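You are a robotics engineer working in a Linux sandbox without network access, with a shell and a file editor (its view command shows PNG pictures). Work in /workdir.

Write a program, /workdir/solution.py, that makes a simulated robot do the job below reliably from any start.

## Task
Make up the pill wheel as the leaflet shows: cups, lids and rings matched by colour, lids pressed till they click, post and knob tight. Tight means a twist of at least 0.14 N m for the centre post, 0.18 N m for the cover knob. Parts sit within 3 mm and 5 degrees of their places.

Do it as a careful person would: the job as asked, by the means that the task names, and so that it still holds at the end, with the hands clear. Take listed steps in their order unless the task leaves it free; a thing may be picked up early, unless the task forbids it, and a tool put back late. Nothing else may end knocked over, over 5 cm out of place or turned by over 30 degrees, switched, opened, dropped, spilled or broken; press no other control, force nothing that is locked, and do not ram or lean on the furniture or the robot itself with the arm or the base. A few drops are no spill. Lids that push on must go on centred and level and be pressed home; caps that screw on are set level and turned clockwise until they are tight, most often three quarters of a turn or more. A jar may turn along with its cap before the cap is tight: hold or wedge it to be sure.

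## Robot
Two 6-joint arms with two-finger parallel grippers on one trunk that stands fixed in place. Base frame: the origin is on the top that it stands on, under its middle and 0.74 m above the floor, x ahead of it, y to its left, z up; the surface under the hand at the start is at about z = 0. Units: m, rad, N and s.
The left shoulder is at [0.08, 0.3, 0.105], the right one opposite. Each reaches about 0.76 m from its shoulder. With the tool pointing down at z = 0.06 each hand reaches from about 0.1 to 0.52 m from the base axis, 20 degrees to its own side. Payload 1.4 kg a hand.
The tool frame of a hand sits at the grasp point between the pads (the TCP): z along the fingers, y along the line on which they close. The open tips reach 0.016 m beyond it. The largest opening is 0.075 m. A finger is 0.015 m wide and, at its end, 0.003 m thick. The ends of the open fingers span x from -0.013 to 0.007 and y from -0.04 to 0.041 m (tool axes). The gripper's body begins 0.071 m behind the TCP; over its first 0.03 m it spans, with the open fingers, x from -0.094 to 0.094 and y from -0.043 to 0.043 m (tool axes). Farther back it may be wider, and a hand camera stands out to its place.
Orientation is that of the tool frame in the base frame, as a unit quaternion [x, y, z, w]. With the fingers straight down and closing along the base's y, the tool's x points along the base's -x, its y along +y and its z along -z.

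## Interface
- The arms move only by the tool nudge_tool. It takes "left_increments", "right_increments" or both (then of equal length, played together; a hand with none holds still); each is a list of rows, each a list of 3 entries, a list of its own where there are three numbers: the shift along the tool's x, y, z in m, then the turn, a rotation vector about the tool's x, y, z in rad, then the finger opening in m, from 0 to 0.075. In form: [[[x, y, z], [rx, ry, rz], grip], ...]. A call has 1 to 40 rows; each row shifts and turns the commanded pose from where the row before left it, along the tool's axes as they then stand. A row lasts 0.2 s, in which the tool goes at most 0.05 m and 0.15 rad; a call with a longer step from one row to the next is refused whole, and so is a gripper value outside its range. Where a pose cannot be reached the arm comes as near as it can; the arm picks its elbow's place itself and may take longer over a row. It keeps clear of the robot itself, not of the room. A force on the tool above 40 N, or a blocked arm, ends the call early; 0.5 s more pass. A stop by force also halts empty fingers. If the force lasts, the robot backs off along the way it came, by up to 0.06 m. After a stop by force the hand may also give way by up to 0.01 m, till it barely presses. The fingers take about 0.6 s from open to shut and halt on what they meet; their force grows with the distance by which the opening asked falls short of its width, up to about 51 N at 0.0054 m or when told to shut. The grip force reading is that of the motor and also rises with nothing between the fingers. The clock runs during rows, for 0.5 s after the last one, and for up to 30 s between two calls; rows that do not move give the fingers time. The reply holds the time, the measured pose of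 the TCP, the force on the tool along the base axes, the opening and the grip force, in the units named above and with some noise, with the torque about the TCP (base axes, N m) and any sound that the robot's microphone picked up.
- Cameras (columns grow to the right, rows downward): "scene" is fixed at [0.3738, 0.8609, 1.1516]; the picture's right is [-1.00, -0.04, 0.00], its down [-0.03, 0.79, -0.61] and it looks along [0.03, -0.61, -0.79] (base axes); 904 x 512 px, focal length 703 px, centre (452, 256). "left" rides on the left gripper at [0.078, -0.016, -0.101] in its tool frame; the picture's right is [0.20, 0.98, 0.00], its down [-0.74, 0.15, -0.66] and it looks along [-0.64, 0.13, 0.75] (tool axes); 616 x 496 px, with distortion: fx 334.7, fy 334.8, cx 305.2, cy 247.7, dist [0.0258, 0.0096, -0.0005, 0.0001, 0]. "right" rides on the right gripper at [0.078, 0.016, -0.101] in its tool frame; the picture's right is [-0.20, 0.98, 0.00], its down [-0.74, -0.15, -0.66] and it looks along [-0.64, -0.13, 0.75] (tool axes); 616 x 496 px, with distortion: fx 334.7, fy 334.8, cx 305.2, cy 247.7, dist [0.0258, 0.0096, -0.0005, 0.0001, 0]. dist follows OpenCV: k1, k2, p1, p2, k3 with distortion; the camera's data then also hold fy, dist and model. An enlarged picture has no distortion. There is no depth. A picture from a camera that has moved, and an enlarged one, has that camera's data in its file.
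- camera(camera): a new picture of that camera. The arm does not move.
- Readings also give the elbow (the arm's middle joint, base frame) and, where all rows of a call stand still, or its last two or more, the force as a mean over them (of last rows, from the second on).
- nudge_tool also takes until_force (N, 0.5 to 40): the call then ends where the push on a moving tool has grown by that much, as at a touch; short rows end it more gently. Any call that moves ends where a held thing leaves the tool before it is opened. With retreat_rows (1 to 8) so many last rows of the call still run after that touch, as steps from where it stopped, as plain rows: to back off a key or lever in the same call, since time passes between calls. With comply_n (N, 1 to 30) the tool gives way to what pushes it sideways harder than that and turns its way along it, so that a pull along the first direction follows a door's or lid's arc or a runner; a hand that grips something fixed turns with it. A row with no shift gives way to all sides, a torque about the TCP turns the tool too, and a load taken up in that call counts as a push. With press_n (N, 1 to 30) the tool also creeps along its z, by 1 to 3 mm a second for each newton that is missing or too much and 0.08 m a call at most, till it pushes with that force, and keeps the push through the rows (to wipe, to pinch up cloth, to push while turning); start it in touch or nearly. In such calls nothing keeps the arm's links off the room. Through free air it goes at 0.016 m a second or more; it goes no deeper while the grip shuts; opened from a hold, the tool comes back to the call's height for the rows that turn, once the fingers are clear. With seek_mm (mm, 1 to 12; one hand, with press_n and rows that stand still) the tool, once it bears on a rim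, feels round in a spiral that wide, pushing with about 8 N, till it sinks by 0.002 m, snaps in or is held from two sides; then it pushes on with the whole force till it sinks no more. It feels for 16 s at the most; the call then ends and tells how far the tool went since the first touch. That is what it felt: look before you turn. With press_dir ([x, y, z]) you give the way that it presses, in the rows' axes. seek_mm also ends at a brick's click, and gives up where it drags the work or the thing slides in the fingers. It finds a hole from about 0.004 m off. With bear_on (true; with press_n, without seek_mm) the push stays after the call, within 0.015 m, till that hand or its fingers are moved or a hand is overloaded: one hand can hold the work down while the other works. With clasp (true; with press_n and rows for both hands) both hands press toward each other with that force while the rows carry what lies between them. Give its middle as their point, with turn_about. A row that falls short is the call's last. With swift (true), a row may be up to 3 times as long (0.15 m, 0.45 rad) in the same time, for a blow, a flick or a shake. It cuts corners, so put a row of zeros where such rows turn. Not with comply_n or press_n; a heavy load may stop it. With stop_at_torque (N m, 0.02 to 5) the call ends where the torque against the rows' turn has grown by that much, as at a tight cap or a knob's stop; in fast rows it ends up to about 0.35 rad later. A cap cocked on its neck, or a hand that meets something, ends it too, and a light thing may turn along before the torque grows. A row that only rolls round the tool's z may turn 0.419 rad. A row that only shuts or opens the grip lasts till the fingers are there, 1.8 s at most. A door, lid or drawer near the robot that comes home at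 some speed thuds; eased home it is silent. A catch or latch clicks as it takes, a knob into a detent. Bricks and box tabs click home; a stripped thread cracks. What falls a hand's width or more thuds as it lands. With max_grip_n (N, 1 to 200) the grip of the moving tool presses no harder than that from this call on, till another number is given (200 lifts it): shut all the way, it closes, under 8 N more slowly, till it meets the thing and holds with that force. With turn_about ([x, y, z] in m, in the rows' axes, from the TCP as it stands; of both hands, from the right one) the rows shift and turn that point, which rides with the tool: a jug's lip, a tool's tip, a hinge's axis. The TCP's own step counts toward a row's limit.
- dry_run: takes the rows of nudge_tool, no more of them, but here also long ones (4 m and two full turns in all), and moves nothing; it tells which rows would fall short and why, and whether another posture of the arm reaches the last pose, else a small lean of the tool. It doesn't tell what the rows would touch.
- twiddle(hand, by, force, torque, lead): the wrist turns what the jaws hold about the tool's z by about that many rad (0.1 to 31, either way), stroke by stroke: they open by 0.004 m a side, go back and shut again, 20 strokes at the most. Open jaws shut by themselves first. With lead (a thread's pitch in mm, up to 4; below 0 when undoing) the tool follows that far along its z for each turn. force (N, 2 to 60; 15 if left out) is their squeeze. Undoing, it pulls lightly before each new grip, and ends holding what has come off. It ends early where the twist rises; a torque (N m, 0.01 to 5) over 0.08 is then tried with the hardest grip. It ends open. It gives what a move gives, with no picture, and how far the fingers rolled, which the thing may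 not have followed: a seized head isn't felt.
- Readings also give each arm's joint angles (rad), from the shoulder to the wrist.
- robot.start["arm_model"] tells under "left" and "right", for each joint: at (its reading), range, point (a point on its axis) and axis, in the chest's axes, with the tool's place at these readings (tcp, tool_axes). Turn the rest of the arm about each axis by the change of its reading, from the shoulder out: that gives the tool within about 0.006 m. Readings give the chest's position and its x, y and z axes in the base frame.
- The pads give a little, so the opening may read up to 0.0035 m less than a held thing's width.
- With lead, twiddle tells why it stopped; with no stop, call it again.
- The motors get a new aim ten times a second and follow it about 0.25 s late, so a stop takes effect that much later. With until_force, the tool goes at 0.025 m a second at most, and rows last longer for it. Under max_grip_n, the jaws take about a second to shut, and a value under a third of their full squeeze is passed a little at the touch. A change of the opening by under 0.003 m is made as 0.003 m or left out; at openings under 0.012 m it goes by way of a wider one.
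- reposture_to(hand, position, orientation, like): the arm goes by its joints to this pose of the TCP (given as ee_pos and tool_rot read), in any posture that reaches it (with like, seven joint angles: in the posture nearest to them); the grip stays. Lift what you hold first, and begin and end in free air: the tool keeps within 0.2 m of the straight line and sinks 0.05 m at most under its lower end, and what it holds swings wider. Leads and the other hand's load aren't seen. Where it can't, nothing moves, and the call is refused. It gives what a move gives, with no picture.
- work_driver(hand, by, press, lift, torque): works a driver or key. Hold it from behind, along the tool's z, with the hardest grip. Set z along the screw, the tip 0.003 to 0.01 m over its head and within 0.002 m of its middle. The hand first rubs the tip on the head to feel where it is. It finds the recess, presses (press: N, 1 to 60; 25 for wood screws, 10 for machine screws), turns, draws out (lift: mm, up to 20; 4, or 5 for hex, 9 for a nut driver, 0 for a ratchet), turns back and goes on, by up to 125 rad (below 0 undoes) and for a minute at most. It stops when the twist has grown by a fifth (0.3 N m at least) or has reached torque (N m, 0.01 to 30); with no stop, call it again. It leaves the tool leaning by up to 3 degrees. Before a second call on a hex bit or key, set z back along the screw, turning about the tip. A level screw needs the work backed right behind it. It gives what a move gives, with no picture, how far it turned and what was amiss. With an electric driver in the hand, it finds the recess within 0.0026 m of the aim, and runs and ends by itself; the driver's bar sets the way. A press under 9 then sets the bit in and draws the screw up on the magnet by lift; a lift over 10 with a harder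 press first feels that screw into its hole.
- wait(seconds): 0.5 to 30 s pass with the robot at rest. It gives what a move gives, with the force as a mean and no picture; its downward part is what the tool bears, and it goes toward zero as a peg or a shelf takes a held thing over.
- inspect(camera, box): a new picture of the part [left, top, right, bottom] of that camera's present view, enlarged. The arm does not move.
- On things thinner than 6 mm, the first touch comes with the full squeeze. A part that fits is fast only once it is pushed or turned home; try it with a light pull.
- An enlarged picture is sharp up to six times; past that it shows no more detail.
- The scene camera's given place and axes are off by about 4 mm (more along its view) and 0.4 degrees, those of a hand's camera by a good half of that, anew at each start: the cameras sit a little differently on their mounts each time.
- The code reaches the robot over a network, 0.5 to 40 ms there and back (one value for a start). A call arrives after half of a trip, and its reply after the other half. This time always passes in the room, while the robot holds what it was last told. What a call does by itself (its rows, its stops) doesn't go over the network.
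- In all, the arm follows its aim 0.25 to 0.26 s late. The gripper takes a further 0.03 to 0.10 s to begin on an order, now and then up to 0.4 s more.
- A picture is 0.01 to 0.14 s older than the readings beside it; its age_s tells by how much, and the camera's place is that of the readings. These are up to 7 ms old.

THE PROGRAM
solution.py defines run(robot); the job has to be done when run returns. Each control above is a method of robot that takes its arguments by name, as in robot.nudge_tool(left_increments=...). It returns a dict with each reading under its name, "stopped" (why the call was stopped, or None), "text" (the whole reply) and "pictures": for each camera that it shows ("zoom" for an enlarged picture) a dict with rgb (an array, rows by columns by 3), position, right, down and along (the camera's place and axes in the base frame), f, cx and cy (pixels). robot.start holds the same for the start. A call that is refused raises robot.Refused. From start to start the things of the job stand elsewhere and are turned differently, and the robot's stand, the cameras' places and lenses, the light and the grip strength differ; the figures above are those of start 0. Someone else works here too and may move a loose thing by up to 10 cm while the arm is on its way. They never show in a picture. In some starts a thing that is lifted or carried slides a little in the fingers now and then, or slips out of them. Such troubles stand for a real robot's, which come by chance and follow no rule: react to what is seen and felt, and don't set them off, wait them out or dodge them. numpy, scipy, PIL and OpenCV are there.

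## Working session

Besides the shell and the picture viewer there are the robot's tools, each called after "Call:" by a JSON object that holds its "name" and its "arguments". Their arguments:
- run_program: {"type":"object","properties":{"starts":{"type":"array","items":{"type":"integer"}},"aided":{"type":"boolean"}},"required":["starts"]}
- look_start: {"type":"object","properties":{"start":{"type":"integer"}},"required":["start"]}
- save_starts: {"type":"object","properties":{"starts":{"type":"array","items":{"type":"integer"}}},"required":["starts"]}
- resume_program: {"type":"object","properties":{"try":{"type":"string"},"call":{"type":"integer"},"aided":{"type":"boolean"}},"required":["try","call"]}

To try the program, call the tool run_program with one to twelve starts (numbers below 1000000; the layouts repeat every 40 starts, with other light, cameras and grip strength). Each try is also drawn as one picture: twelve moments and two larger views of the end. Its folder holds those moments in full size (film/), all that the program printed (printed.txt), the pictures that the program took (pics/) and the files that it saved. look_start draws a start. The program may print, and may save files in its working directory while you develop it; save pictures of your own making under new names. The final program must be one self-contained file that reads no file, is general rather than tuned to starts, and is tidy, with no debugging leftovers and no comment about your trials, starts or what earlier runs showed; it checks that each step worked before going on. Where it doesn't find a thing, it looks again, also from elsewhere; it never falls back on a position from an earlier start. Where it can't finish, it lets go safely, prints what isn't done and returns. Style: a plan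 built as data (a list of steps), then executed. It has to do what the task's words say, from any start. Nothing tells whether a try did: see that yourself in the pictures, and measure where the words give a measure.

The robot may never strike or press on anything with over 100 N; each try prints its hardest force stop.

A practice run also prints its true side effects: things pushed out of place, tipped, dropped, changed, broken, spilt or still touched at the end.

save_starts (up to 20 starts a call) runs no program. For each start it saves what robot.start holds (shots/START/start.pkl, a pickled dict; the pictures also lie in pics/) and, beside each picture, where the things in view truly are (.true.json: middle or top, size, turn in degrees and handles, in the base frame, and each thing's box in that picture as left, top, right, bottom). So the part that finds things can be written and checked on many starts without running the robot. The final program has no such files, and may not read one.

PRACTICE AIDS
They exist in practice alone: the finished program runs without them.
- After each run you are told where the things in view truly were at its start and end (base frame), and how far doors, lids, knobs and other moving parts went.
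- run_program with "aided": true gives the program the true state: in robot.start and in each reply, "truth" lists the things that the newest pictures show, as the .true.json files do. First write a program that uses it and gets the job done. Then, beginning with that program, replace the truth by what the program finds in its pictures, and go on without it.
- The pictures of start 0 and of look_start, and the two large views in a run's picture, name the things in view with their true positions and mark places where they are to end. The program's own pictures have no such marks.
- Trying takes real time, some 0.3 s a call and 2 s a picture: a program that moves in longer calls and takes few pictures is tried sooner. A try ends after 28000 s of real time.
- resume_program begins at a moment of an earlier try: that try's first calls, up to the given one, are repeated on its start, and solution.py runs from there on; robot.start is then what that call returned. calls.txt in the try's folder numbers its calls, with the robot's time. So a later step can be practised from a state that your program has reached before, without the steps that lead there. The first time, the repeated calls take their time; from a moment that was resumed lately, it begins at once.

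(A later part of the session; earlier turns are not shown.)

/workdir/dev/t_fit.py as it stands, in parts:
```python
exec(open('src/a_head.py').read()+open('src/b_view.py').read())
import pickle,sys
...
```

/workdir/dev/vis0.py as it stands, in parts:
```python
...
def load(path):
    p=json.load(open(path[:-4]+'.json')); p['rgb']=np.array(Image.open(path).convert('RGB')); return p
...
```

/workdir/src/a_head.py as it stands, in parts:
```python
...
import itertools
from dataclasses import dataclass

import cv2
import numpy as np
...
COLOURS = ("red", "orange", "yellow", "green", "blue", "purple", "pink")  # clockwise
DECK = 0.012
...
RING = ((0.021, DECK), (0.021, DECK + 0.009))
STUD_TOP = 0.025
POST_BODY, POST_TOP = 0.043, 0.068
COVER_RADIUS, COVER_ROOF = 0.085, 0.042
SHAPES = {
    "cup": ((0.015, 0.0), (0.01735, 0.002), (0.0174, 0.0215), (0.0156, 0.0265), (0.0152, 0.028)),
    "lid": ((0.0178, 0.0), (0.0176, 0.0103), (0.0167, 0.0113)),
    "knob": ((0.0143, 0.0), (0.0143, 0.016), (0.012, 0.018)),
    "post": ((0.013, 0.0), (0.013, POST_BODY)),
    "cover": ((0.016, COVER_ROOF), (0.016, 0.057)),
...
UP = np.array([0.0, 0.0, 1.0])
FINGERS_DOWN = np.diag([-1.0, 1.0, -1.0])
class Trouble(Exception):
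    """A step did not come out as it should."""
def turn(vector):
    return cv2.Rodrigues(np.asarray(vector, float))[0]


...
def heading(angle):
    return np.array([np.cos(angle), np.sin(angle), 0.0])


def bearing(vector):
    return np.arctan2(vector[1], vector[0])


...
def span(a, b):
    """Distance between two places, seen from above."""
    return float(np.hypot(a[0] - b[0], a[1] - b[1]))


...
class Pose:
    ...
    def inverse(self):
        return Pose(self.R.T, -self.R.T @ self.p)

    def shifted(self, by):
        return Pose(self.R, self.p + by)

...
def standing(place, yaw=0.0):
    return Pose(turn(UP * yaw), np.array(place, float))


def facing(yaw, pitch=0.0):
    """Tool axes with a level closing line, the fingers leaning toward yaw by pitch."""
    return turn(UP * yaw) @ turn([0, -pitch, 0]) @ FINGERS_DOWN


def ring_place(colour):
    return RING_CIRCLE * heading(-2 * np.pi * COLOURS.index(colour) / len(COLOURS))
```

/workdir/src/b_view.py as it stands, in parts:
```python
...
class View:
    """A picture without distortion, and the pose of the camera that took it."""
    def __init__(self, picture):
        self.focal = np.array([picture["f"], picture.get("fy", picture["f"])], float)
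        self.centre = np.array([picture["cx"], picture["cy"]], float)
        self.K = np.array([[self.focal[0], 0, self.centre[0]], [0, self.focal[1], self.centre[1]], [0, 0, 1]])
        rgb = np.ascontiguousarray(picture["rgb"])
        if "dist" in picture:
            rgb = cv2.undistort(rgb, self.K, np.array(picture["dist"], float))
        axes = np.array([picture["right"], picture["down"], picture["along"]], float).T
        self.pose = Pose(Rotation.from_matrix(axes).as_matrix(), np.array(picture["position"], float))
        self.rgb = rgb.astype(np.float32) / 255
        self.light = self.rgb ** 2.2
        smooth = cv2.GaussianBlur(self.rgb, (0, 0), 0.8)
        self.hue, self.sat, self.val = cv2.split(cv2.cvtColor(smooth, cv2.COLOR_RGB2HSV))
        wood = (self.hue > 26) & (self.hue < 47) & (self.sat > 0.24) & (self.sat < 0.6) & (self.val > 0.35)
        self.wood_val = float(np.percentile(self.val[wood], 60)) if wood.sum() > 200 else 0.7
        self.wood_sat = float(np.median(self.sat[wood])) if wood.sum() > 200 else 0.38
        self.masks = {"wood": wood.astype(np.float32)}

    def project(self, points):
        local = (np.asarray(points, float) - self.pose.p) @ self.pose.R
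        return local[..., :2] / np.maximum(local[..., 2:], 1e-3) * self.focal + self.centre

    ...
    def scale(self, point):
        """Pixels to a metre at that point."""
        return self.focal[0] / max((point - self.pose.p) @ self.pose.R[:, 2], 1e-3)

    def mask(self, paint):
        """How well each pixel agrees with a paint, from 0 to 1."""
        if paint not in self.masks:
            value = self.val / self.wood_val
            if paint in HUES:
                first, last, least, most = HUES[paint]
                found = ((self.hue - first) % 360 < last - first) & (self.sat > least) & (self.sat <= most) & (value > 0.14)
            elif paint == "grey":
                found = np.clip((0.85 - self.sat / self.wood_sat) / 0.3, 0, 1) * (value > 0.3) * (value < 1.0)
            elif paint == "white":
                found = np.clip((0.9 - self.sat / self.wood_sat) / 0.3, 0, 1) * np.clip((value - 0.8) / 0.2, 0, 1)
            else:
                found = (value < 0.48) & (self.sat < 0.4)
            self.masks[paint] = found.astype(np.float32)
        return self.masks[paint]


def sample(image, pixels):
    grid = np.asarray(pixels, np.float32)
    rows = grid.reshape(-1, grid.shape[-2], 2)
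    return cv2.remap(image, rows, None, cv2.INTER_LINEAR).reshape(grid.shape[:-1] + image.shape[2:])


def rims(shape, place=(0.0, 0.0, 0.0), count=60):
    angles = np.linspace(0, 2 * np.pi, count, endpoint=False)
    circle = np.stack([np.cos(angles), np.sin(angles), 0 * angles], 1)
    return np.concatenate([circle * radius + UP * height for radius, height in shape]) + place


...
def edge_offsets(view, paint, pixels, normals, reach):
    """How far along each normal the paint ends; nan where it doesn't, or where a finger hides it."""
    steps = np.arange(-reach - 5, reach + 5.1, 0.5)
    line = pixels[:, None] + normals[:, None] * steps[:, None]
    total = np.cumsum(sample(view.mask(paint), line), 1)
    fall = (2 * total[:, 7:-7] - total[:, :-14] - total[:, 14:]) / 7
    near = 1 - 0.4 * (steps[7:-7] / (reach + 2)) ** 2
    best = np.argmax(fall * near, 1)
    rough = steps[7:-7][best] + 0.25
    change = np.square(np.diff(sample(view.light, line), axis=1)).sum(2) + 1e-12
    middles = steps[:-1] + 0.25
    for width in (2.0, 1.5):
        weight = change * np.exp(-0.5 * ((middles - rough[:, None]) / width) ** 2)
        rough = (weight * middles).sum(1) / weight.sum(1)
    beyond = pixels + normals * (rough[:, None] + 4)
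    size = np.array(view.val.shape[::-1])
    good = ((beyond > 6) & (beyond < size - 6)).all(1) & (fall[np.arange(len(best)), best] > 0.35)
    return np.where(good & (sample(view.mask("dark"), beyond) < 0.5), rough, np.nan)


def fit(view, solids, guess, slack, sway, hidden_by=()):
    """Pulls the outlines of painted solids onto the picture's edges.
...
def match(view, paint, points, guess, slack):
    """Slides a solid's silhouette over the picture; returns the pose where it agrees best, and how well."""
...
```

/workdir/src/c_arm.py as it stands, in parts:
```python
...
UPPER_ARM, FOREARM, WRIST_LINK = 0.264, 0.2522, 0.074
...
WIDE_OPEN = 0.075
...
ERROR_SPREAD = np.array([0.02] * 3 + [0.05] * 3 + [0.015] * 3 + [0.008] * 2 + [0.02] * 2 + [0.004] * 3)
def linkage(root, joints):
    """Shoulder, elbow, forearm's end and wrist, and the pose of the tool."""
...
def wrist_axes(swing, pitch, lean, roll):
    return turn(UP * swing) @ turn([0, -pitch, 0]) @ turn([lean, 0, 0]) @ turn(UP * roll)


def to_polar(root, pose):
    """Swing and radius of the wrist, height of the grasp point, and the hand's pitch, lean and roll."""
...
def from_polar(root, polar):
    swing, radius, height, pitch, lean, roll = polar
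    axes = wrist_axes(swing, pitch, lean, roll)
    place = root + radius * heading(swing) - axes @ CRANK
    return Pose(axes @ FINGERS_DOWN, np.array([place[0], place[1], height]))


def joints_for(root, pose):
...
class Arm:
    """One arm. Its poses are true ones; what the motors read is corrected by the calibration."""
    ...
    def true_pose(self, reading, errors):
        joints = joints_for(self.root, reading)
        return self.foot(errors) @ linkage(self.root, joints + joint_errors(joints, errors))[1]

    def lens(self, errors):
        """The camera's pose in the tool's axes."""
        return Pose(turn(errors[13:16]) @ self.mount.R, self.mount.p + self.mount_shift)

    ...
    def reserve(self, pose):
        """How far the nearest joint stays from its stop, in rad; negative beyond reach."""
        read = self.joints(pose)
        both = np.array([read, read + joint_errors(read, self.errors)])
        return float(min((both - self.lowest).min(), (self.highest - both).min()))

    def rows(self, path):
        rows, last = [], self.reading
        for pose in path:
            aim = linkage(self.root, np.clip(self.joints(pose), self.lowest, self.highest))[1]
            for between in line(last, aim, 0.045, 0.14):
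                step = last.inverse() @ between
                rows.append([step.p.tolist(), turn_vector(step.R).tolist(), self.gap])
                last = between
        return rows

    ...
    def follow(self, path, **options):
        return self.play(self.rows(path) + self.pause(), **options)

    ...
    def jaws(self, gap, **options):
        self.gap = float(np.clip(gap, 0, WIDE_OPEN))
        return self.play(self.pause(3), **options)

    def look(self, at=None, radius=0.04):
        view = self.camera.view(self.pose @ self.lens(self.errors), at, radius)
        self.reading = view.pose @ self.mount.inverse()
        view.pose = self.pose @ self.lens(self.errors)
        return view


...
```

View /workdir/view/a.png

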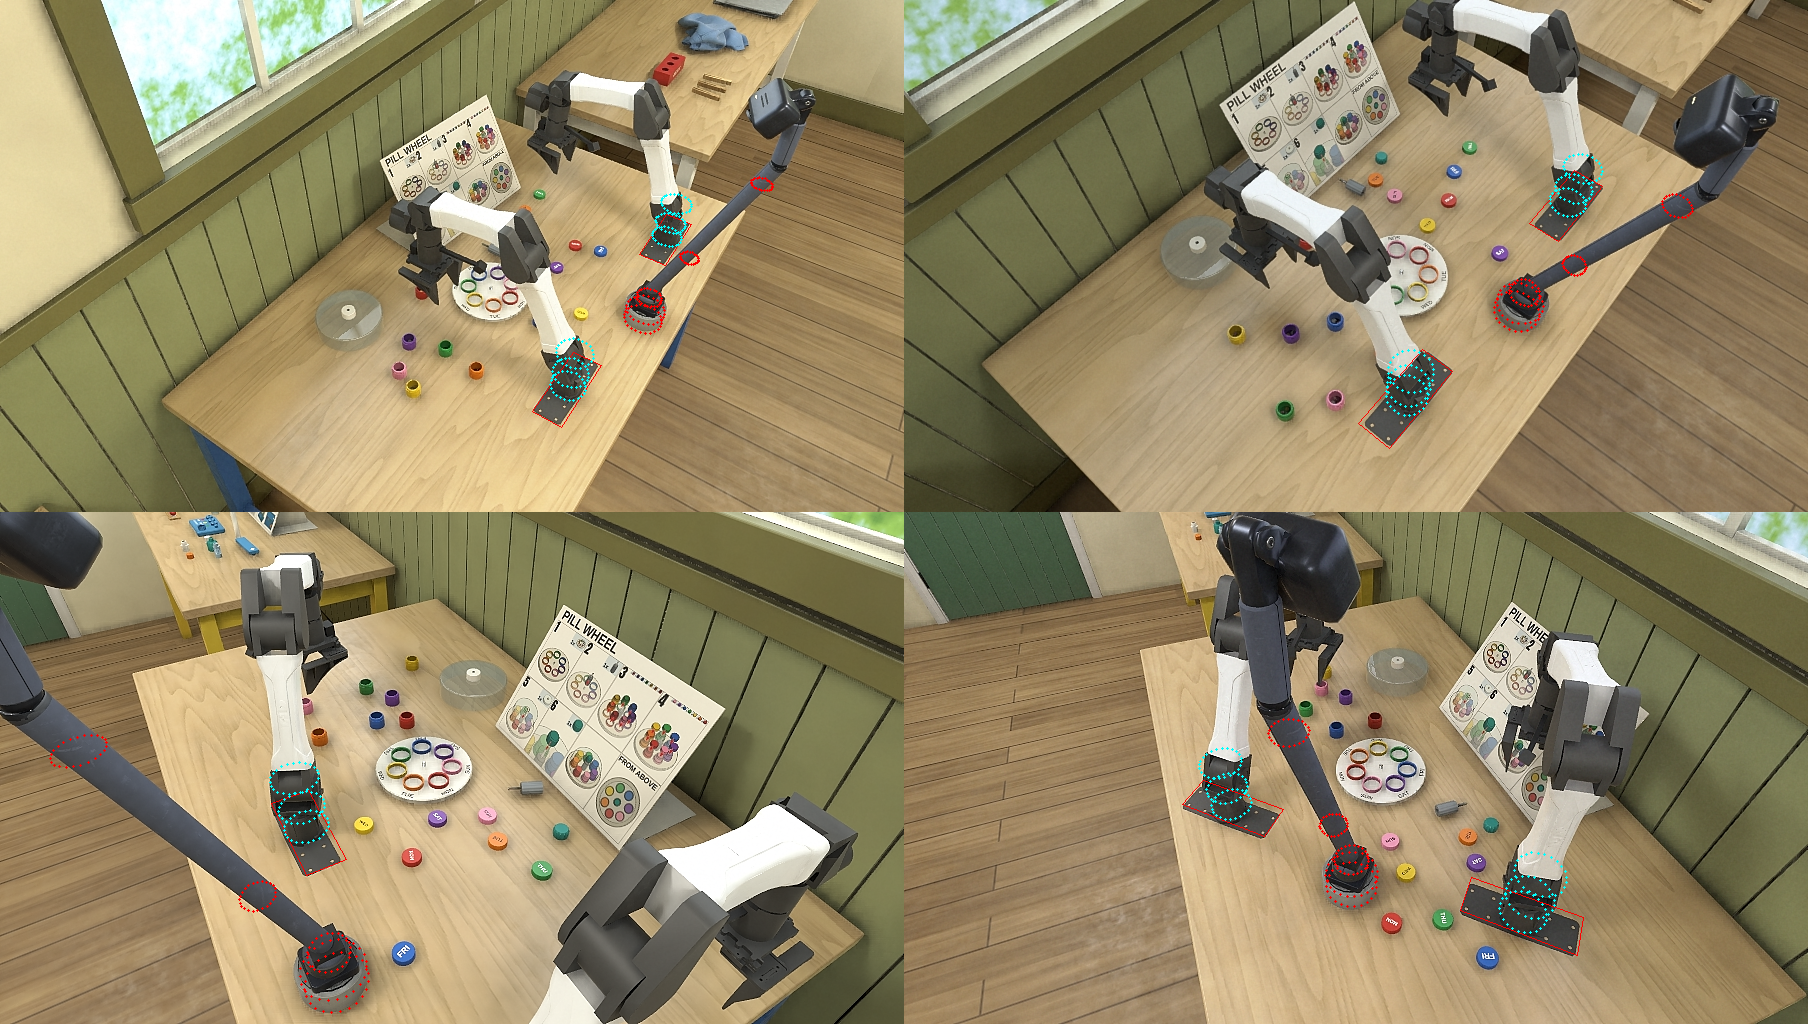

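```bash
cd /workdir; python - <<'EOF'
s=open('src/b_view.py').read()
s=s.replace('''def sample(image, pixels):''','''class Camera:
    def __init__(self, robot, name):
        self.robot, self.name = robot, name
        first = View(robot.start["pictures"][name])
        self.given, self.focal, self.centre, self.size = first.pose, first.focal, first.centre, first.size

    def view(self, pose, at=None, radius=0.04):
        """A new picture; enlarged round a point, if one is named, as seen from the camera's pose."""
        if at is None:
            return View(self.robot.camera(camera=self.name)["pictures"][self.name])
        local = pose.inverse() @ at
        depth = max(local[2], 0.03)
        half = self.size * np.clip(radius * self.focal[0] * np.linalg.norm(local) / depth ** 2 / self.size[1], 1 / 12, 0.5)
        middle = np.clip(local[:2] / depth * self.focal + self.centre, half, self.size - half)
        box = np.concatenate([middle - half, middle + half]).round().tolist()
        return View(self.robot.inspect(camera=self.name, box=box)["pictures"]["zoom"])


def sample(image, pixels):''')
s=s.replace('''        self.rgb = rgb.astype(np.float32) / 255
''','''        self.size = np.array(rgb.shape[1::-1])
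        self.rgb = rgb.astype(np.float32) / 255
''')
s=s.replace('''    def mask(self, paint):''','''    def shows(self, point, margin=0.0):
        """Whether the point, with this many metres round it, is inside the picture."""
        pixel, rim = self.project(point), margin * self.scale(point)
        return bool((pixel > rim).all() and (pixel < self.size - rim).all())

    def mask(self, paint):''')
s=s.replace('''    size = np.array(view.val.shape[::-1])
    good = ((beyond > 6) & (beyond < size - 6))''','''    good = ((beyond > 6) & (beyond < view.size - 6))''')
open('src/b_view.py','w').write(s)
EOF
cat > src/d_table.py <<'EOF'
# ---------------------------------------------------------------- the table and the room on it

BULK = {  # radius, bottom and top of the cylinders that enclose each kind of thing
    "cup": ((0.0175, 0.0, 0.028),), "lid": ((0.018, 0.0, 0.011),), "knob": ((0.015, 0.0, 0.018),),
    "post": ((0.013, 0.0, POST_BODY), (0.003, POST_BODY, POST_TOP)),
    "cover": ((COVER_RADIUS, 0.0, COVER_ROOF), (0.017, COVER_ROOF, 0.057)),
}
PAGE_WIDTH, PAGE_HEIGHT, PAGE_LEAN = 0.42, 0.297, 0.49
WALL_BEHIND_PAGE = 0.22
FIXTURES = np.array([[0, 0, 0.05, 0.04], [0, 0, 0.04, 0.1]]  # x, y, radius, top: the mast's foot and the arms' feet
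                    + [[0.06, y, 0.045, 0.15] for y in (-0.3, 0.3)]
                    + [[0.06 + x, y + side, 0.024, 0.012] for y in (-0.3, 0.3) for x in (-0.016, 0.016)
                       for side in (-0.08, -0.05, 0.05, 0.08)])
MAST = np.array([[-0.35 * rise, 0, 0.08 + rise, 0.025] for rise in np.arange(0.02, 0.45, 0.025)])
GRAZE = 0.006  # the table and the thing aimed at are well known, so the hand may come this much nearer to them


@dataclass(eq=False)
class Thing:
    """A loose part. Its pose has the origin in the middle of its underside, and z along its axis."""
    kind: str
    paint: str
    pose: Pose = None
    fitted: bool = False

    def __str__(self):
        return f"{self.paint} {self.kind}" if self.kind in ("cup", "lid") else self.kind

    @cached_property
    def points(self):
        return rims(SHAPES[self.kind])

    @property
    def middle(self):
        return self.pose @ self.points.mean(0)

    @property
    def upright(self):
        return self.pose.tilt < 0.4

    @property
    def radius(self):
        return BULK[self.kind][0][0]

    @property
    def width(self):
        """Where the fingers take it."""
        return 2 * max(radius for radius, _ in SHAPES[self.kind])

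    def pillars(self, pose):
        if pose.tilt < 0.4:
            return [[*pose.p[:2], radius, pose.p[2] + top] for radius, _, top in BULK[self.kind]]
        discs = [(pose @ (UP * height), radius) for radius, bottom, top in BULK[self.kind]
                 for height in np.linspace(bottom, top, 4)]
        return [[*middle[:2], radius, middle[2] + radius] for middle, radius in discs]

    @cached_property
    def shell(self):
        """Points that stand for the thing while it is carried."""
        circles = [(radius, height) for radius, bottom, top in BULK[self.kind] for height in (bottom, top)]
        circles += [(radius, 0.0) for radius in np.arange(0.01, self.radius - 0.01, 0.025)]
        return rims(circles, count=24 if self.kind == "cover" else 8)


@lru_cache(maxsize=64)
def hand_balls(gap, sign):
    """Spheres that fill the fingers, the gripper and its camera: x, y, z in the tool's axes, and radius."""
    balls = []
    for z in (0.0145, 0.008, 0.0, -0.01, -0.022, -0.036, -0.052):
        radius = np.interp(z, (-0.06, -0.04, -0.02, 0.0, 0.016), (0.013, 0.011, 0.0065, 0.003, 0.0015))
        first, last = 0.007 - radius, z - 0.021 + 1.4 * radius
        for x in np.linspace(first, last, int((first - last) / max(1.3 * radius, 0.005)) + 2):
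            balls += [[x, side * (gap / 2 + radius), z, radius] for side in (-1, 1)]
    balls += [[x, y, -0.085, 0.02] for x in (-0.076, -0.044, -0.012) for y in (-0.025, 0.0, 0.025)]
    balls += [[-0.044, 0, z, 0.033] for z in (-0.11, -0.14)]
    balls += [[0.03, -0.006 * sign, -0.12, 0.01], [0.055, -0.011 * sign, -0.115, 0.01], [0.084, -0.017 * sign, -0.109, 0.018]]
    return np.array(balls)


def arm_balls(arm, pose, gap):
    """Spheres for the hand, for wrist and forearm, and for the upper arm."""
    hand = hand_balls(round(gap, 3), arm.sign)
    joints = joints_for(arm.root, pose)
    shoulder, elbow, cuff, wrist = linkage(arm.root, joints)[0]
    ahead = np.cross(wrist - cuff, np.cross(heading(joints[0]), UP)) / -WRIST_LINK
    fore = [wrist, wrist + 0.055 * ahead] + [cuff + (elbow - cuff) * part for part in np.linspace(0, 1, 6)]
    upper = [shoulder + (elbow - shoulder) * part for part in np.linspace(0, 1, 7)]
    return (np.column_stack([pose @ hand[:, :3], hand[:, 3]]),
            np.column_stack([fore, np.full(len(fore), 0.038)]), np.column_stack([upper, np.full(len(upper), 0.033)]))


def gap_to_pillars(balls, pillars):
    if not len(pillars):
        return 1.0
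    aside = np.linalg.norm(balls[:, None, :2] - pillars[:, :2], axis=2) - pillars[:, 2]
    above = balls[:, None, 2] - pillars[:, 3]
    distance = np.hypot(np.maximum(aside, 0), np.maximum(above, 0)) + np.minimum(np.maximum(aside, above), 0)
    return float((distance - balls[:, 3:]).min())


def gap_to_balls(balls, others):
    return float((np.linalg.norm(balls[:, None, :3] - others[:, :3], axis=2) - balls[:, 3:] - others[:, 3]).min())


class Table:
    """What is known to stand on the table."""

    def __init__(self, arms):
        self.arms = arms
        self.wheel = None  # its x points to the red ring
        self.leaflet = None  # origin in the middle of the page's lower edge, x out of the page
        self.post, self.cover, self.knob = Thing("post", "grey"), Thing("cover", "white"), Thing("knob", "teal")
        self.cups = {colour: Thing("cup", colour) for colour in COLOURS}
        self.lids = {colour: Thing("lid", colour) for colour in COLOURS}
        self.things = [self.post, *self.cups.values(), *self.lids.values(), self.cover, self.knob]

    def seat(self, thing):
        """Where the thing belongs, in the wheel's axes."""
        centre = ring_place(thing.paint) if thing.kind in ("cup", "lid") else np.zeros(3)
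        return centre + UP * SEAT_HEIGHTS[thing.kind]

    def move_wheel(self, pose):
        for thing in self.things:
            if thing.fitted:
                thing.pose = standing(pose @ self.seat(thing))
        self.wheel = pose

    def standing_things(self):
        held = [arm.load for arm in self.arms]
        return [thing for thing in self.things if thing.pose is not None and thing not in held]

    def pillars(self, without=None):
        pillars = [pillar for thing in self.standing_things() if thing is not without for pillar in thing.pillars(thing.pose)]
        if self.wheel is not None:
            x, y, z = self.wheel.p
            pillars += [[x, y, 0.1, z + DECK], [x, y, 0.004, z + STUD_TOP]]
            pillars += [[*(self.wheel @ ring_place(colour))[:2], RING[1][0], z + RING[1][1]] for colour in COLOURS]
        return np.array(pillars + FIXTURES.tolist())

    def gap_to_leaflet(self, balls):
        if self.leaflet is None:
            return 1.0
        x, y, z = (self.leaflet.inverse() @ balls[:, :3]).T
        beyond = np.array([x * np.cos(PAGE_LEAN) + z * np.sin(PAGE_LEAN), np.abs(y) - PAGE_WIDTH / 2,
                           z - PAGE_HEIGHT * np.cos(PAGE_LEAN)])
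        page = np.linalg.norm(np.maximum(beyond, 0), axis=0) + np.minimum(beyond.max(0), 0)
        return float((np.minimum(page, x + WALL_BEHIND_PAGE) - balls[:, 3]).min())


class Room:
    """Tells how much room one arm has at a pose, among the things as they stand now."""

    def __init__(self, table, arm, target=None, target_pose=None, other_arm=False):
        self.table, self.arm = table, arm
        self.pillars = table.pillars(without=target)
        self.aimed_at = np.array(target.pillars(target_pose) if target_pose is not None else [])
        self.balls = MAST
        if other_arm:
            other = next(one for one in table.arms if one is not arm)
            self.balls = np.vstack([MAST, *arm_balls(other, other.pose, other.gap)])

    def at(self, pose, gap, carried=None):
        hand, fore, upper = arm_balls(self.arm, pose, gap)
        if carried is not None:
            hand = np.vstack([hand, np.column_stack([pose @ carried, np.zeros(len(carried))])])
        moving = np.vstack([hand, fore])
        known = min((moving[:, 2] - moving[:, 3]).min(), gap_to_pillars(moving, self.aimed_at),
                    gap_to_balls(np.vstack([hand, fore[:2]]), upper))
        return min(known + GRAZE, gap_to_pillars(moving, self.pillars), gap_to_balls(np.vstack([moving, upper]), self.balls),
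                   self.table.gap_to_leaflet(moving))


def route(table, arm, goal):
    """A path to the goal: up as far as needed, round the arm's foot, drawn in if need be, and down."""
    room = Room(table, arm, other_arm=True)
    carried = None if arm.load is None else arm.hold @ arm.load.shell
    wanted = 0.025 if arm.calibrated else 0.04
    ends = [(pose.p, room.at(pose, arm.gap, carried) - 0.003) for pose in (arm.pose, goal)]
    start, end = (to_polar(arm.root, pose) for pose in (arm.pose, goal))
    options = []
    for tucked, height in itertools.product((1.0, 0.32, 0.24, 0.18), (0.07, 0.095, 0.12, 0.145, 0.17, 0.2)):
        corners = [start.copy() for _ in range(3)] + [end.copy() for _ in range(3)]
        for index in (1, 2, 3, 4):
            corners[index][2] = max(corners[index][2], height)
        for index in (2, 3):
            corners[index][1] = min(corners[index][1], tucked)
        path = []
        for a, b in zip(corners, corners[1:]):
            count = int(np.ceil(np.linalg.norm((b - a) / [0.03 / max(a[1], b[1], 0.25), 0.03, 0.025, 0.11, 0.11, 0.135])))
            path += [arm.nearest(from_polar(arm.root, a + (b - a) * k / count)) for k in range(1, count + 1)]
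        spare = min((room.at(pose, arm.gap, carried) - min(wanted, *(had + 0.25 * span(pose.p, place) for place, had in ends))
                     for pose in path), default=0.0)
        if spare >= 0:
            return path
        options.append((spare, path))
    spare, path = max(options, key=lambda option: option[0])
    if spare < 0.008 - wanted:
        raise Trouble(f"the {arm.side} arm has no free way")
    return path


EOF
python - <<'EOF'
s=open('/workdir/src/a_head.py').read()
s=s.replace("from dataclasses import dataclass\n","from dataclasses import dataclass\nfrom functools import cached_property, lru_cache\n")
s=s.replace("SHAPES = {",'SEAT_HEIGHTS = {"post": DECK, "cup": DECK, "lid": DECK + 0.021, "cover": DECK, "knob": DECK + 0.057}\nSHAPES = {')
open('/workdir/src/a_head.py','w').write(s)
s=open('/workdir/src/c_arm.py').read()
s=s.replace('''    def rows(self, path):
        rows, last = [], self.reading
        for pose in path:
            aim = linkage(self.root, np.clip(self.joints(pose), self.lowest, self.highest))[1]
''','''    def aim(self, pose):
        """The reading that brings the tool there, or as near as the joints allow."""
        return linkage(self.root, np.clip(self.joints(pose), self.lowest + 0.01, self.highest - 0.01))[1]

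    def nearest(self, pose):
        return pose if self.reserve(pose) > 0.01 else self.true_pose(self.aim(pose), self.errors)

    def rows(self, path):
        rows, last = [], self.reading
        for pose in path:
            aim = self.aim(pose)
''')
open('/workdir/src/c_arm.py','w').write(s)
EOF
cat > src/e_sight.py <<'EOF'
# ---------------------------------------------------------------- the hands' cameras

RANGE_ERROR = {"cup": 0.014, "lid": 0.008, "knob": 0.015, "post": 0.015, "cover": 0.02}  # of a distance told by size


def fingertip(side, gap):
    """The last 16 mm of a finger, in the tool's axes."""
    corners = np.array([(6.2, 0.3, 16), (6.2, 3.1, 16), (-4.8, 0.3, 16), (-4.8, 3.1, 16),
                        (6.2, 0.8, 0), (6.2, 6.5, 0), (-20.5, 0.8, 0), (-20.5, 3.6, 0)]) / 1000
    return (corners + [0, gap / 2, 0]) * [1, side, 1]


def wheel_solids(table):
    solids = [(colour, rims(RING, ring_place(colour))) for colour in COLOURS]
    return solids + [(thing.paint, thing.points + table.seat(thing))
                     for thing in table.things if thing.fitted and thing.kind in ("cup", "lid")]


def landmarks(table):
    """Things of bright colour whose places are known: name, paint, outline and pose."""
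    return [thing for thing in table.standing_things() if thing.kind in ("cup", "lid") and thing.upright and not thing.fitted]


def swivel_to_landmarks(view, table):
    """Turns the camera's pose till the colours in the picture lie on the landmarks."""
    marks = [(thing.paint, thing.middle) for thing in landmarks(table)]
    marks += [(colour, table.wheel @ (ring_place(colour) + UP * DECK)) for colour in COLOURS]
    reach, votes = 60, 0.0
    for paint, place in marks:
        if view.shows(place):
            blurred = cv2.GaussianBlur(view.mask(paint), (0, 0), min(40.0, 0.014 * view.scale(place)))
            padded = cv2.copyMakeBorder(blurred, *[reach] * 4, cv2.BORDER_CONSTANT, value=0)
            votes = votes + cv2.getRectSubPix(padded, (2 * reach + 1,) * 2, tuple(view.project(place) + reach))
    if np.max(votes) > 0:
        down, right = (np.array(np.unravel_index(np.argmax(votes), votes.shape)) - reach) / view.focal[::-1]
        view.pose = view.pose @ Pose(turn([0.9 * down, -0.9 * right, 0]), np.zeros(3))


def sightings(view, table):
    """Landmarks in the picture: place on the table, place in the camera's axes, and the worth of that distance."""
    swivel_to_landmarks(view, table)
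    found = []
    if view.shows(table.wheel.p):
        pose, share = fit(view, wheel_solids(table), table.wheel, 0.012, 0.06)
        if share > 0.5:
            found += [(table.wheel @ spot, pose @ spot, 1.0) for spot in (ring_place(colour) + UP * DECK for colour in COLOURS)]
    for thing in landmarks(table):
        if view.shows(thing.middle, 0.025) and view.scale(thing.middle) > 900:
            guess, score = match(view, thing.paint, thing.points, thing.pose, 0.02)
            pose, share = fit(view, [(thing.paint, thing.points)], guess, 0.006, 1e-4)
            if score > 0.6 and share > 0.7:
                found.append((thing.middle, pose @ thing.points.mean(0), 0.25))
    return [(place, view.pose.inverse() @ seen, worth) for place, seen, worth in found]


def mount_offset(arm, view):
    """Where the open fingertips show in the picture, against where they should."""
    guess = view.pose @ arm.lens(arm.errors).inverse()
    pose, share = fit(view, [("dark", fingertip(side, arm.opening)) for side in (-1, 1)], guess, 0.004, 1e-4)
    return (guess.inverse() @ pose).p if share > 0.5 else None


def solve_errors(arm, records):
    def misses(errors):
        parts = [errors / ERROR_SPREAD]
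        for reading, places, seen, worth in records:
            miss = (arm.true_pose(reading, errors) @ arm.lens(errors)).inverse() @ places - seen
            rays = seen / np.linalg.norm(seen, axis=1, keepdims=True)
            miss -= rays * (miss * rays).sum(1, keepdims=True) * (1 - worth[:, None])
            parts.append(miss.ravel() / 0.0012)
        return np.concatenate(parts)

    solution = least_squares(misses, arm.errors, loss="soft_l1", x_scale=ERROR_SPREAD, max_nfev=25)
    arm.errors = solution.x
    return float(np.median(np.abs(solution.fun[len(ERROR_SPREAD):]))) * 0.0012


def vantage(table, arm, place, pitch, lean, roll):
    """A pose from which the hand's camera has the place well in view, or None."""
    room = Room(table, arm, other_arm=True)
    swing = bearing(place - arm.root)
    for back, short in itertools.product((0.115, 0.15), (0.0, 0.04, -0.04, 0.08)):
        axes = wrist_axes(swing, pitch, lean, roll) @ FINGERS_DOWN
        pose = Pose(axes, place - short * heading(swing) - axes @ [-0.015, 0, back])
        if arm.reserve(pose) > 0.05 and room.at(pose, WIDE_OPEN) > 0.035:
            return pose
    return None


def calibrate(table, arm, centre):
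    """Looks at the landmarks round the centre from several sides, and finds what the readings are off by."""
    postures = [(0.1, 0, 0), (0.1, 0, -0.8), (0.15, 0, -1.6), (0.15, 0.45, -1.5), (0.65, 0, 0), (0.15, -0.45, 1.5),
                (0.15, 0, 1.6), (0.1, 0, 0.8), (0.35, 0.3, 0.3), (0.35, -0.3, -0.3)]
    records, scatter = [], 1.0
    arm.jaws(WIDE_OPEN)
    offsets = []
    for posture in postures:
        pose = vantage(table, arm, centre, *posture)
        if pose is None:
            continue
        arm.follow(route(table, arm, pose))
        view = arm.look()
        offset = mount_offset(arm, view)
        if offset is not None:
            offsets.append(arm.mount_shift - offset)
            arm.mount_shift = np.median(offsets, axis=0)
        found = sightings(view, table)
        if found:
            records.append((arm.reading, *(np.array(column) for column in zip(*found))))
            scatter = solve_errors(arm, records)
    if len(records) < 3 or scatter > 0.002 or not offsets:
        raise Trouble(f"the {arm.side} arm could not be calibrated")
    arm.calibrated = True


def pinpoint(view, thing, guess, slack, hidden_by=()):
    """The pose of a thing that rests near the guess, or None."""
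    guess, score = match(view, thing.paint, thing.points, guess, slack)
    sway = 1e-4 if guess.tilt < 0.4 else np.array([1e-4, 1e-4, 0.15])
    pose, share = fit(view, [(thing.paint, thing.points)], guess, 0.005, sway, hidden_by)
    if score < 0.4 or share < 0.45:
        return None
    middle = thing.points.mean(0)
    ray = pose @ middle - view.pose.p
    by_size, by_height = (RANGE_ERROR[thing.kind] * ray[2]) ** -2, 0.002 ** -2
    return pose.shifted(ray * (guess @ middle - pose @ middle)[2] / ray[2] * by_height / (by_size + by_height))


def track_wheel(table, view, hidden_by=()):
    """Finds the wheel anew, near where it was; tells whether that worked."""
    pose, share = fit(view, wheel_solids(table), table.wheel, 0.008, np.array([0.01, 0.01, 0.08]), hidden_by)
    if share > 0.4:
        table.move_wheel(pose)
    return share > 0.4


EOF
cat > dev/build.sh <<'EOF'
#!/bin/bash
# usage: build.sh [extra dev files]
cd /workdir; cat src/*.py "$@" > solution.py; python -m py_compile solution.py
EOF
chmod +x dev/build.sh
cat > dev/aid.py <<'EOF'
import pickle
np.set_printoptions(precision=2,suppress=True,linewidth=170)
TRUTH={}
def soak(r):
    for t in r.get('truth',[]): TRUTH[t['name']]=t
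    return r
def tname(t): return {'cup':t.paint+' pill cup','lid':t.paint+' cup lid','post':'centre post','cover':'clear cover','knob':'cover knob'}[t.kind]
def tpose(thing):
    t=TRUTH[tname(thing)]; c=np.array(t['centre'],float)
    if thing.kind=='post' and c[2]<0.02:
        a=heading(np.radians(t['yaw'])); print('post truth',t); return None
    c[2]=t['foot_top_z'][0]; return standing(c)
def truth_table(robot,table):
    soak(robot.start); soak(robot.camera(camera='scene'))
    for th in table.things:
        if tname(th) in TRUTH: th.pose=tpose(th)
    t=TRUTH['pill wheel base']; table.wheel=standing([*t['centre'][:2],0],np.radians(t['yaw']-90))
    table.leaflet=standing(table.wheel@np.array([-0.22,0.13,0])if False else table.wheel.p+0.23*heading(np.radians(t['yaw']+90))+0.13*heading(np.radians(t['yaw'])),np.radians(t['yaw']-90))
def show(arm,tag=''):
    r=arm.reply; h=arm.side; P=arm.pose
    extra=[l for l in r['text'].split('\n') if not l.startswith(('left_','right_','chest','time_s'))]
    print(f"{tag:14s} t={r['time_s']} p={P.p*1000} tilt={np.degrees(Pose(P.R@FINGERS_DOWN,P.p).tilt):.1f} yaw={np.degrees(bearing(-P.R[:,0])):.0f} F={r[h+'_contact_force']} T={r[h+'_ft_torque']} o={r[h+'_opening']} g={r[h+'_grip_force']}",r['stopped'] or '',extra or '')
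EOF
cat > dev/e5.py <<'EOF'
def run(robot):
    left,right=Arm(robot,'left'),Arm(robot,'right'); table=Table([left,right]); truth_table(robot,table)
    right.follow(route(table,right,from_polar(right.root,[-0.9,0.2,0.15,0,0,0])))
    left.follow(route(table,left,from_polar(left.root,[1.2,0.2,0.15,0,0,0])))
    truth_table(robot,table)
    calibrate(table,left,table.wheel.p)
    print('errors',np.degrees(left.errors[:6]),left.errors[6:9]*1000,np.degrees(left.errors[9:]),left.mount_shift*1000); show(left,'cal')
    log=[]
    for th in table.things:
        if th.pose is None: print('no',th); continue
        az=bearing(th.pose.p-left.root); best=None
        for pitch,dy in itertools.product((0,0.3,0.6,0.8),(0,0.8,-0.8)):
            R=facing(az+dy,pitch); pose=Pose(R,th.middle-R@[0,0,0.06])
            if left.reserve(pose)>0.03 and Room(table,left,other_arm=True).at(pose,0.075)>0.02: best=pose; break
        if best is None: print('far',th); continue
        left.follow(route(table,left,best)); v=left.look(th.middle,0.035)
        g,sc=match(v,th.paint,th.points,th.pose,0.015); f,sh=fit(v,[(th.paint,th.points)],g,0.005,1e-4); p=pinpoint(v,th,th.pose,0.015)
        print(f'{str(th):11s} r={span(th.pose.p,left.root):.2f} pitch={pitch} sc={sc:.2f} sh={sh:.2f} plane',(g.p-th.pose.p)*1000,'size',(f.p-th.pose.p)*1000,'mix',None if p is None else (p.p-th.pose.p)*1000, 'miss',(left.pose.p-best.p)*1000)
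EOF
dev/build.sh dev/aid.py dev/e5.py
```

```text
(no output)
```

Call:
{"name": "run_program", "arguments": {"starts": [5,28], "aided": true}}

```text
start 5: the program ran to its end; ended at 80 s after 53 calls; force stops 0; side effects: none; picture: runs/009_start5/film.png
truly, at the start (base frame, m): pill wheel base middle [0.398, 0.157, 0.013], turned -129.0 degrees; red pill cup middle [0.568, 0.22, 0.014], turned 27.0 degrees; orange pill cup middle [0.551, 0.323, 0.014], turned 124.0 degrees; yellow pill cup middle [0.738, 0.309, 0.014], turned 126.0 degrees; green pill cup middle [0.695, 0.433, 0.014], turned 67.0 degrees; blue pill cup middle [0.329, 0.309, 0.014], turned -168.0 degrees; purple pill cup middle [0.642, 0.313, 0.014], turned 37.0 degrees; pink pill cup middle [0.455, 0.417, 0.014], turned -166.0 degrees; clear cover middle [0.777, 0.13, 0.029], turned 10.0 degrees; red cup lid middle [0.239, -0.095, 0.006], turned -5.0 degrees; orange cup lid middle [0.326, -0.103, 0.006], turned -126.0 degrees; yellow cup lid middle [0.323, 0.026, 0.006], turned -143.0 degrees; green cup lid middle [0.127, -0.179, 0.006], turned 7.0 degrees; blue cup lid middle [0.102, -0.02, 0.006], turned -154.0 degrees; purple cup lid middle [0.198, 0.01, 0.006], turned 88.0 degrees; pink cup lid middle [0.297, -0.03, 0.006], turned -39.0 degrees
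truly, at the end (base frame, m): pill wheel base middle [0.435, 0.09, 0.013], turned -129.0 degrees; red pill cup middle [0.568, 0.22, 0.014], turned 27.0 degrees; orange pill cup middle [0.551, 0.323, 0.014], turned 124.0 degrees; yellow pill cup middle [0.738, 0.309, 0.014], turned 126.0 degrees; green pill cup middle [0.695, 0.433, 0.014], turned 67.0 degrees; blue pill cup middle [0.329, 0.309, 0.014], turned -168.0 degrees; purple pill cup middle [0.642, 0.313, 0.014], turned 37.0 degrees; pink pill cup middle [0.455, 0.417, 0.014], turned -166.0 degrees; clear cover middle [0.777, 0.13, 0.029], turned 10.0 degrees; red cup lid middle [0.239, -0.095, 0.006], turned -5.0 degrees; orange cup lid middle [0.326, -0.103, 0.006], turned -126.0 degrees; yellow cup lid middle [0.323, 0.026, 0.006], turned -143.0 degrees; green cup lid middle [0.127, -0.179, 0.006], turned 7.0 degrees; blue cup lid middle [0.102, -0.02, 0.006], turned -154.0 degrees; purple cup lid middle [0.198, 0.01, 0.006], turned 88.0 degrees; pink cup lid middle [0.297, -0.03, 0.006], turned -39.0 degrees
errors [ 0.46  0.19 -2.21  1.42 -1.44  2.13] [-3.41  5.45 -7.19] [ 0.85  0.1   1.09  0.66  0.19 -0.17  0.07] [3.31 0.37 0.55]
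cal            t=40.6 p=[367.04 210.86  99.77] tilt=26.2 yaw=-42 F=[-0.8, -1.0, -0.2] T=[0.01, -0.01, 0.03] o=0.0749 g=0.0  ["left joints allow a turn about the tool's z of: [1.396, -2.793]"]
no post
red cup     r=0.51 pitch=0.3 sc=0.89 sh=0.97 plane [-2.8   4.65  0.  ] size [-2.54  3.52  0.17] mix [-2.47  3.52  0.09] miss [-0.33 -1.73  0.  ]
orange cup  r=0.49 pitch=0.3 sc=0.86 sh=0.78 plane [-1.04  2.79  0.  ] size [-1.67  3.21  1.14] mix [-1.18  3.31  0.65] miss [-0.81  1.24 -4.15]
yellow cup  r=0.68 pitch=0.8 sc=0.95 sh=0.83 plane [0.67 2.62 0.  ] size [-4.25  1.78  1.57] mix [-3.61  1.85  1.35] miss [-0.3   2.51  7.81]
green cup   r=0.65 pitch=0.8 sc=0.89 sh=0.86 plane [13.37  9.09  0.  ] size [-1.71  4.31  3.73] mix [-0.53  4.72  3.42] miss [-0.06 -2.12 -7.4 ]
blue cup    r=0.27 pitch=0 sc=0.79 sh=0.62 plane [1.82 1.73 0.  ] size [1.05 1.18 0.03] mix [1.06 1.18 0.01] miss [ 0.77  1.67 -0.85]
purple cup  r=0.58 pitch=0.6 sc=0.91 sh=0.58 plane [ 1.17  0.72 -0.  ] size [-2.    1.28  1.89] mix [-1.07  1.39  1.37] miss [-2.17  1.77  2.96]
pink cup    r=0.41 pitch=0 sc=0.83 sh=0.95 plane [-0.33  4.96 -0.  ] size [-0.93  4.13  1.91] mix [-0.45  4.42  0.87] miss [ 3.38 -0.87 -1.  ]
red lid     r=0.43 pitch=0 sc=0.85 sh=0.92 plane [-4.25 -1.31  0.  ] size [-4.21 -1.25 -1.6 ] mix [-4.44 -1.21 -1.12] miss [-2.65 -0.26  1.93]
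orange lid  r=0.48 pitch=0.3 sc=0.89 sh=1.00 plane [-3.   3.5  0. ] size [-1.8   1.46 -1.37] mix [-1.98  1.67 -1.09] miss [-0.74  0.59 -4.36]
yellow lid  r=0.38 pitch=0 sc=0.89 sh=0.97 plane [-2.46  0.33  0.  ] size [-1.75 -0.23 -0.89] mix [-1.86 -0.15 -0.63] miss [ 0.51 -1.54  1.3 ]
green lid   r=0.48 pitch=0.3 sc=0.88 sh=1.00 plane [-4.28  0.74  0.  ] size [-3.97  0.23 -0.63] mix [-4.    0.36 -0.49] miss [-0.5   1.12  1.67]
blue lid    r=0.32 pitch=0.6 sc=0.82 sh=0.94 plane [-3.49 -2.77 -0.  ] size [-2.71 -1.62  0.74] mix [-2.79 -1.74  0.66] miss [ 1.1  -0.55  1.4 ]
purple lid  r=0.32 pitch=0 sc=0.84 sh=0.98 plane [-3.19 -1.76  0.  ] size [-2.48 -1.53 -1.4 ] mix [-2.6  -1.35 -0.99] miss [-1.39  0.02 -1.47]
pink lid    r=0.41 pitch=0 sc=0.90 sh=1.00 plane [-3.65  1.34  0.  ] size [-2.37  0.94 -1.33] mix [-2.51  1.08 -0.94] miss [ 1.56 -1.13  0.3 ]
far cover
no knob

start 28: the program ran to its end; ended at 79 s after 53 calls; force stops 0; side effects: none; picture: runs/009_start28/film.png
truly, at the start (base frame, m): pill wheel base middle [0.334, 0.147, 0.013], turned -88.0 degrees; red pill cup middle [0.378, 0.312, 0.014], turned -95.0 degrees; orange pill cup middle [0.298, 0.359, 0.014], turned -29.0 degrees; yellow pill cup middle [0.329, 0.439, 0.014], turned -161.0 degrees; green pill cup middle [0.254, 0.597, 0.014], turned -166.0 degrees; blue pill cup middle [0.193, 0.238, 0.014], turned -172.0 degrees; purple pill cup middle [0.433, 0.381, 0.014], turned -87.0 degrees; pink pill cup middle [0.418, 0.468, 0.014], turned 128.0 degrees; clear cover middle [0.571, 0.278, 0.029], turned 166.0 degrees; red cup lid middle [0.361, -0.186, 0.006], turned -77.0 degrees; orange cup lid middle [0.406, -0.116, 0.006], turned 7.0 degrees; yellow cup lid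 middle [0.282, -0.012, 0.006], turned -110.0 degrees; green cup lid middle [0.404, -0.326, 0.006], turned -55.0 degrees; purple cup lid middle [0.203, -0.008, 0.006], turned -63.0 degrees; pink cup lid middle [0.299, -0.081, 0.006], turned -71.0 degrees; centre post middle [0.483, -0.053, 0.034], turned 18.0 degrees
truly, at the end (base frame, m): pill wheel base middle [0.334, 0.147, 0.013], turned -88.0 degrees; red pill cup middle [0.378, 0.312, 0.014], turned -95.0 degrees; orange pill cup middle [0.298, 0.359, 0.014], turned -29.0 degrees; green pill cup middle [0.254, 0.597, 0.014], turned -166.0 degrees; blue pill cup middle [0.193, 0.238, 0.014], turned -172.0 degrees; purple pill cup middle [0.433, 0.381, 0.014], turned -87.0 degrees; clear cover middle [0.571, 0.278, 0.029], turned 166.0 degrees; red cup lid middle [0.361, -0.186, 0.006], turned -77.0 degrees; orange cup lid middle [0.406, -0.116, 0.006], turned 7.0 degrees; yellow cup lid middle [0.282, -0.012, 0.006], turned -110.0 degrees; green cup lid middle [0.404, -0.326, 0.006], turned -55.0 degrees; blue cup lid middle [0.301, -0.28, 0.006], turned -35.0 degrees; purple cup lid middle [0.203, -0.008, 0.006], turned -63.0 degrees; pink cup lid middle [0.299, -0.081, 0.006], turned -71.0 degrees; centre post middle [0.483, -0.053, 0.034], turned 18.0 degrees; cover knob middle [0.481, -0.107, 0.009], turned 21.0 degrees
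errors [ 0.11  0.23 -1.06 -0.05  0.87 -0.51] [-5.97 -1.2  -4.04] [ 0.51 -0.04  0.31  0.22 -0.1  -0.49 -0.  ] [1.64 1.34 2.41]
cal            t=39.2 p=[308.02 205.06  99.56] tilt=26.0 yaw=-48 F=[-1.5, -0.6, 0.4] T=[-0.01, 0.04, 0.0] o=0.075 g=0.0  ["left joints allow a turn about the tool's z of: [1.396, -2.793]"]
post        r=0.55 pitch=0.6 sc=0.77 sh=0.67 plane [0.21 0.54 0.  ] size [ 2.12 -1.08 -2.85] mix [ 0.83 -0.18 -1.96] miss [ 0.8  -0.18  2.52]
red cup     r=0.32 pitch=0 sc=0.86 sh=0.75 plane [-1.86  2.11  0.  ] size [-1.16  1.92 -0.66] mix [-1.34  1.87 -0.3 ] miss [ 0.24 -1.82 -2.6 ]
orange cup  r=0.25 pitch=0 sc=0.86 sh=0.97 plane [-0.61  2.51  0.  ] size [-1.11  2.45  0.23] mix [-1.05  2.48  0.1 ] miss [-2.7   1.22  1.61]
yellow cup  r=0.30 pitch=0 sc=0.89 sh=0.95 plane [-2.17  3.31  0.  ] size [-2.7   2.38  1.29] mix [-2.42  2.61  0.58] miss [0.36 1.2  0.56]
green cup   r=0.35 pitch=0 sc=0.79 sh=0.67 plane [-2.2   4.08  0.  ] size [-3.96  0.99  4.7 ] mix [-3.51  2.28  2.18] miss [-0.2  -2.34 -0.65]
blue cup    r=0.15 pitch=0 sc=0.79 sh=0.56 plane [-2.02  0.13  0.  ] size [-1.97  0.88 -0.03] mix [-1.98  0.88 -0.01] miss [1.18 1.12 0.27]
purple cup  r=0.38 pitch=0 sc=0.67 sh=0.38 plane [-1.2   3.98  0.  ] size [ 0.91  4.5  -7.07] mix None miss [-1.77 -2.5   1.09]
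pink cup    r=0.40 pitch=0 sc=0.77 sh=0.97 plane [-3.7   2.26  0.  ] size [-3.77  1.92  1.43] mix [-3.46  2.16  0.64] miss [0.13 1.3  1.44]
red lid     r=0.57 pitch=0.6 sc=0.85 sh=1.00 plane [ 0.88 -0.18 -0.  ] size [ 0.3  0.6 -0.1] mix [ 0.29  0.61 -0.09] miss [-2.7  -0.44  0.49]
orange lid  r=0.54 pitch=0.6 sc=0.90 sh=1.00 plane [-1.67  2.49 -0.  ] size [ 0.36  0.85 -0.76] mix [ 0.25  0.95 -0.69] miss [-0.93  0.81 -3.54]
yellow lid  r=0.38 pitch=0 sc=0.91 sh=1.00 plane [-2.13  0.11  0.  ] size [-1.74  0.19  0.86] mix [-1.65  0.1   0.61] miss [2.11 0.08 4.43]
far green lid
no blue lid
purple lid  r=0.34 pitch=0 sc=0.84 sh=0.81 plane [-0.22 -2.04  0.  ] size [-1.37 -0.95  1.25] mix [-1.27 -1.1   0.9 ] miss [-1.01  0.74 -4.47]
pink lid    r=0.45 pitch=0.3 sc=0.90 sh=0.98 plane [-0.29 -0.35  0.  ] size [-0.34  0.26  0.08] mix [-0.33  0.25  0.06] miss [-0.99 -1.52  6.23]
cover       r=0.51 pitch=0.3 sc=0.43 sh=0.23 plane [8.72 1.4  0.  ] size [6.1  1.66 0.82] mix None miss [ 0.19 -0.06 -0.83]
no knob
```

```bash
cd /workdir; ls runs/009_start28/pics | head -80 | tr '\n' ' '; cat runs/009_start28/pics/$(ls runs/009_start28/pics | grep json | tail -1) | head -c 600; cat runs/009_start5/calls.txt | head -20 | cut -c1-200
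```

```text
000_left.json 000_left.png 000_right.json 000_right.png 000_scene.json 000_scene.png 001_scene.json 001_scene.png 005_scene.json 005_scene.png 009_left.json 009_left.png 011_left.json 011_left.png 013_left.json 013_left.png 016_left.json 016_left.png 018_left.json 018_left.png 021_left.json 021_left.png 023_left.json 023_left.png 025_left.json 025_left.png 028_left.json 028_left.png 030_left.json 030_left.png 033_zoom.json 033_zoom.png 035_zoom.json 035_zoom.png 037_zoom.json 037_zoom.png 040_zoom.json 040_zoom.png 042_zoom.json 042_zoom.png 045_zoom.json 045_zoom.png 047_zoom.json 047_zoom.png 049_zoom.json 049_zoom.png 052_zoom.json 052_zoom.png 054_zoom.json 054_zoom.png 056_zoom.json 056_zoom.png 059_zoom.json 059_zoom.png 061_zoom.json 061_zoom.png 064_zoom.json 064_zoom.png {"position": [0.4521, 0.2677, 0.1821], "right": [-0.1508, 0.9853, -0.0804], "down": [0.5292, 0.1491, 0.8353], "along": [0.835, 0.0833, -0.5439], "f": 1187.5, "cx": 322.7, "cy": 548.7, "age_s": 0.03}1 0.1 s camera
2 3.3 s nudge_tool
3 7.4 s nudge_tool
4 7.4 s camera
5 8.6 s nudge_tool
6 13.7 s nudge_tool
7 13.7 s camera
8 17.1 s nudge_tool
9 17.1 s camera
10 19.3 s nudge_tool
11 19.3 s camera
12 22.0 s nudge_tool
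13 22.0 s camera
14 26.2 s nudge_tool
15 26.3 s camera
16 30.1 s nudge_tool
17 30.1 s camera
18 32.7 s nudge_tool
19 32.7 s camera
20 34.9 s nudge_tool
```

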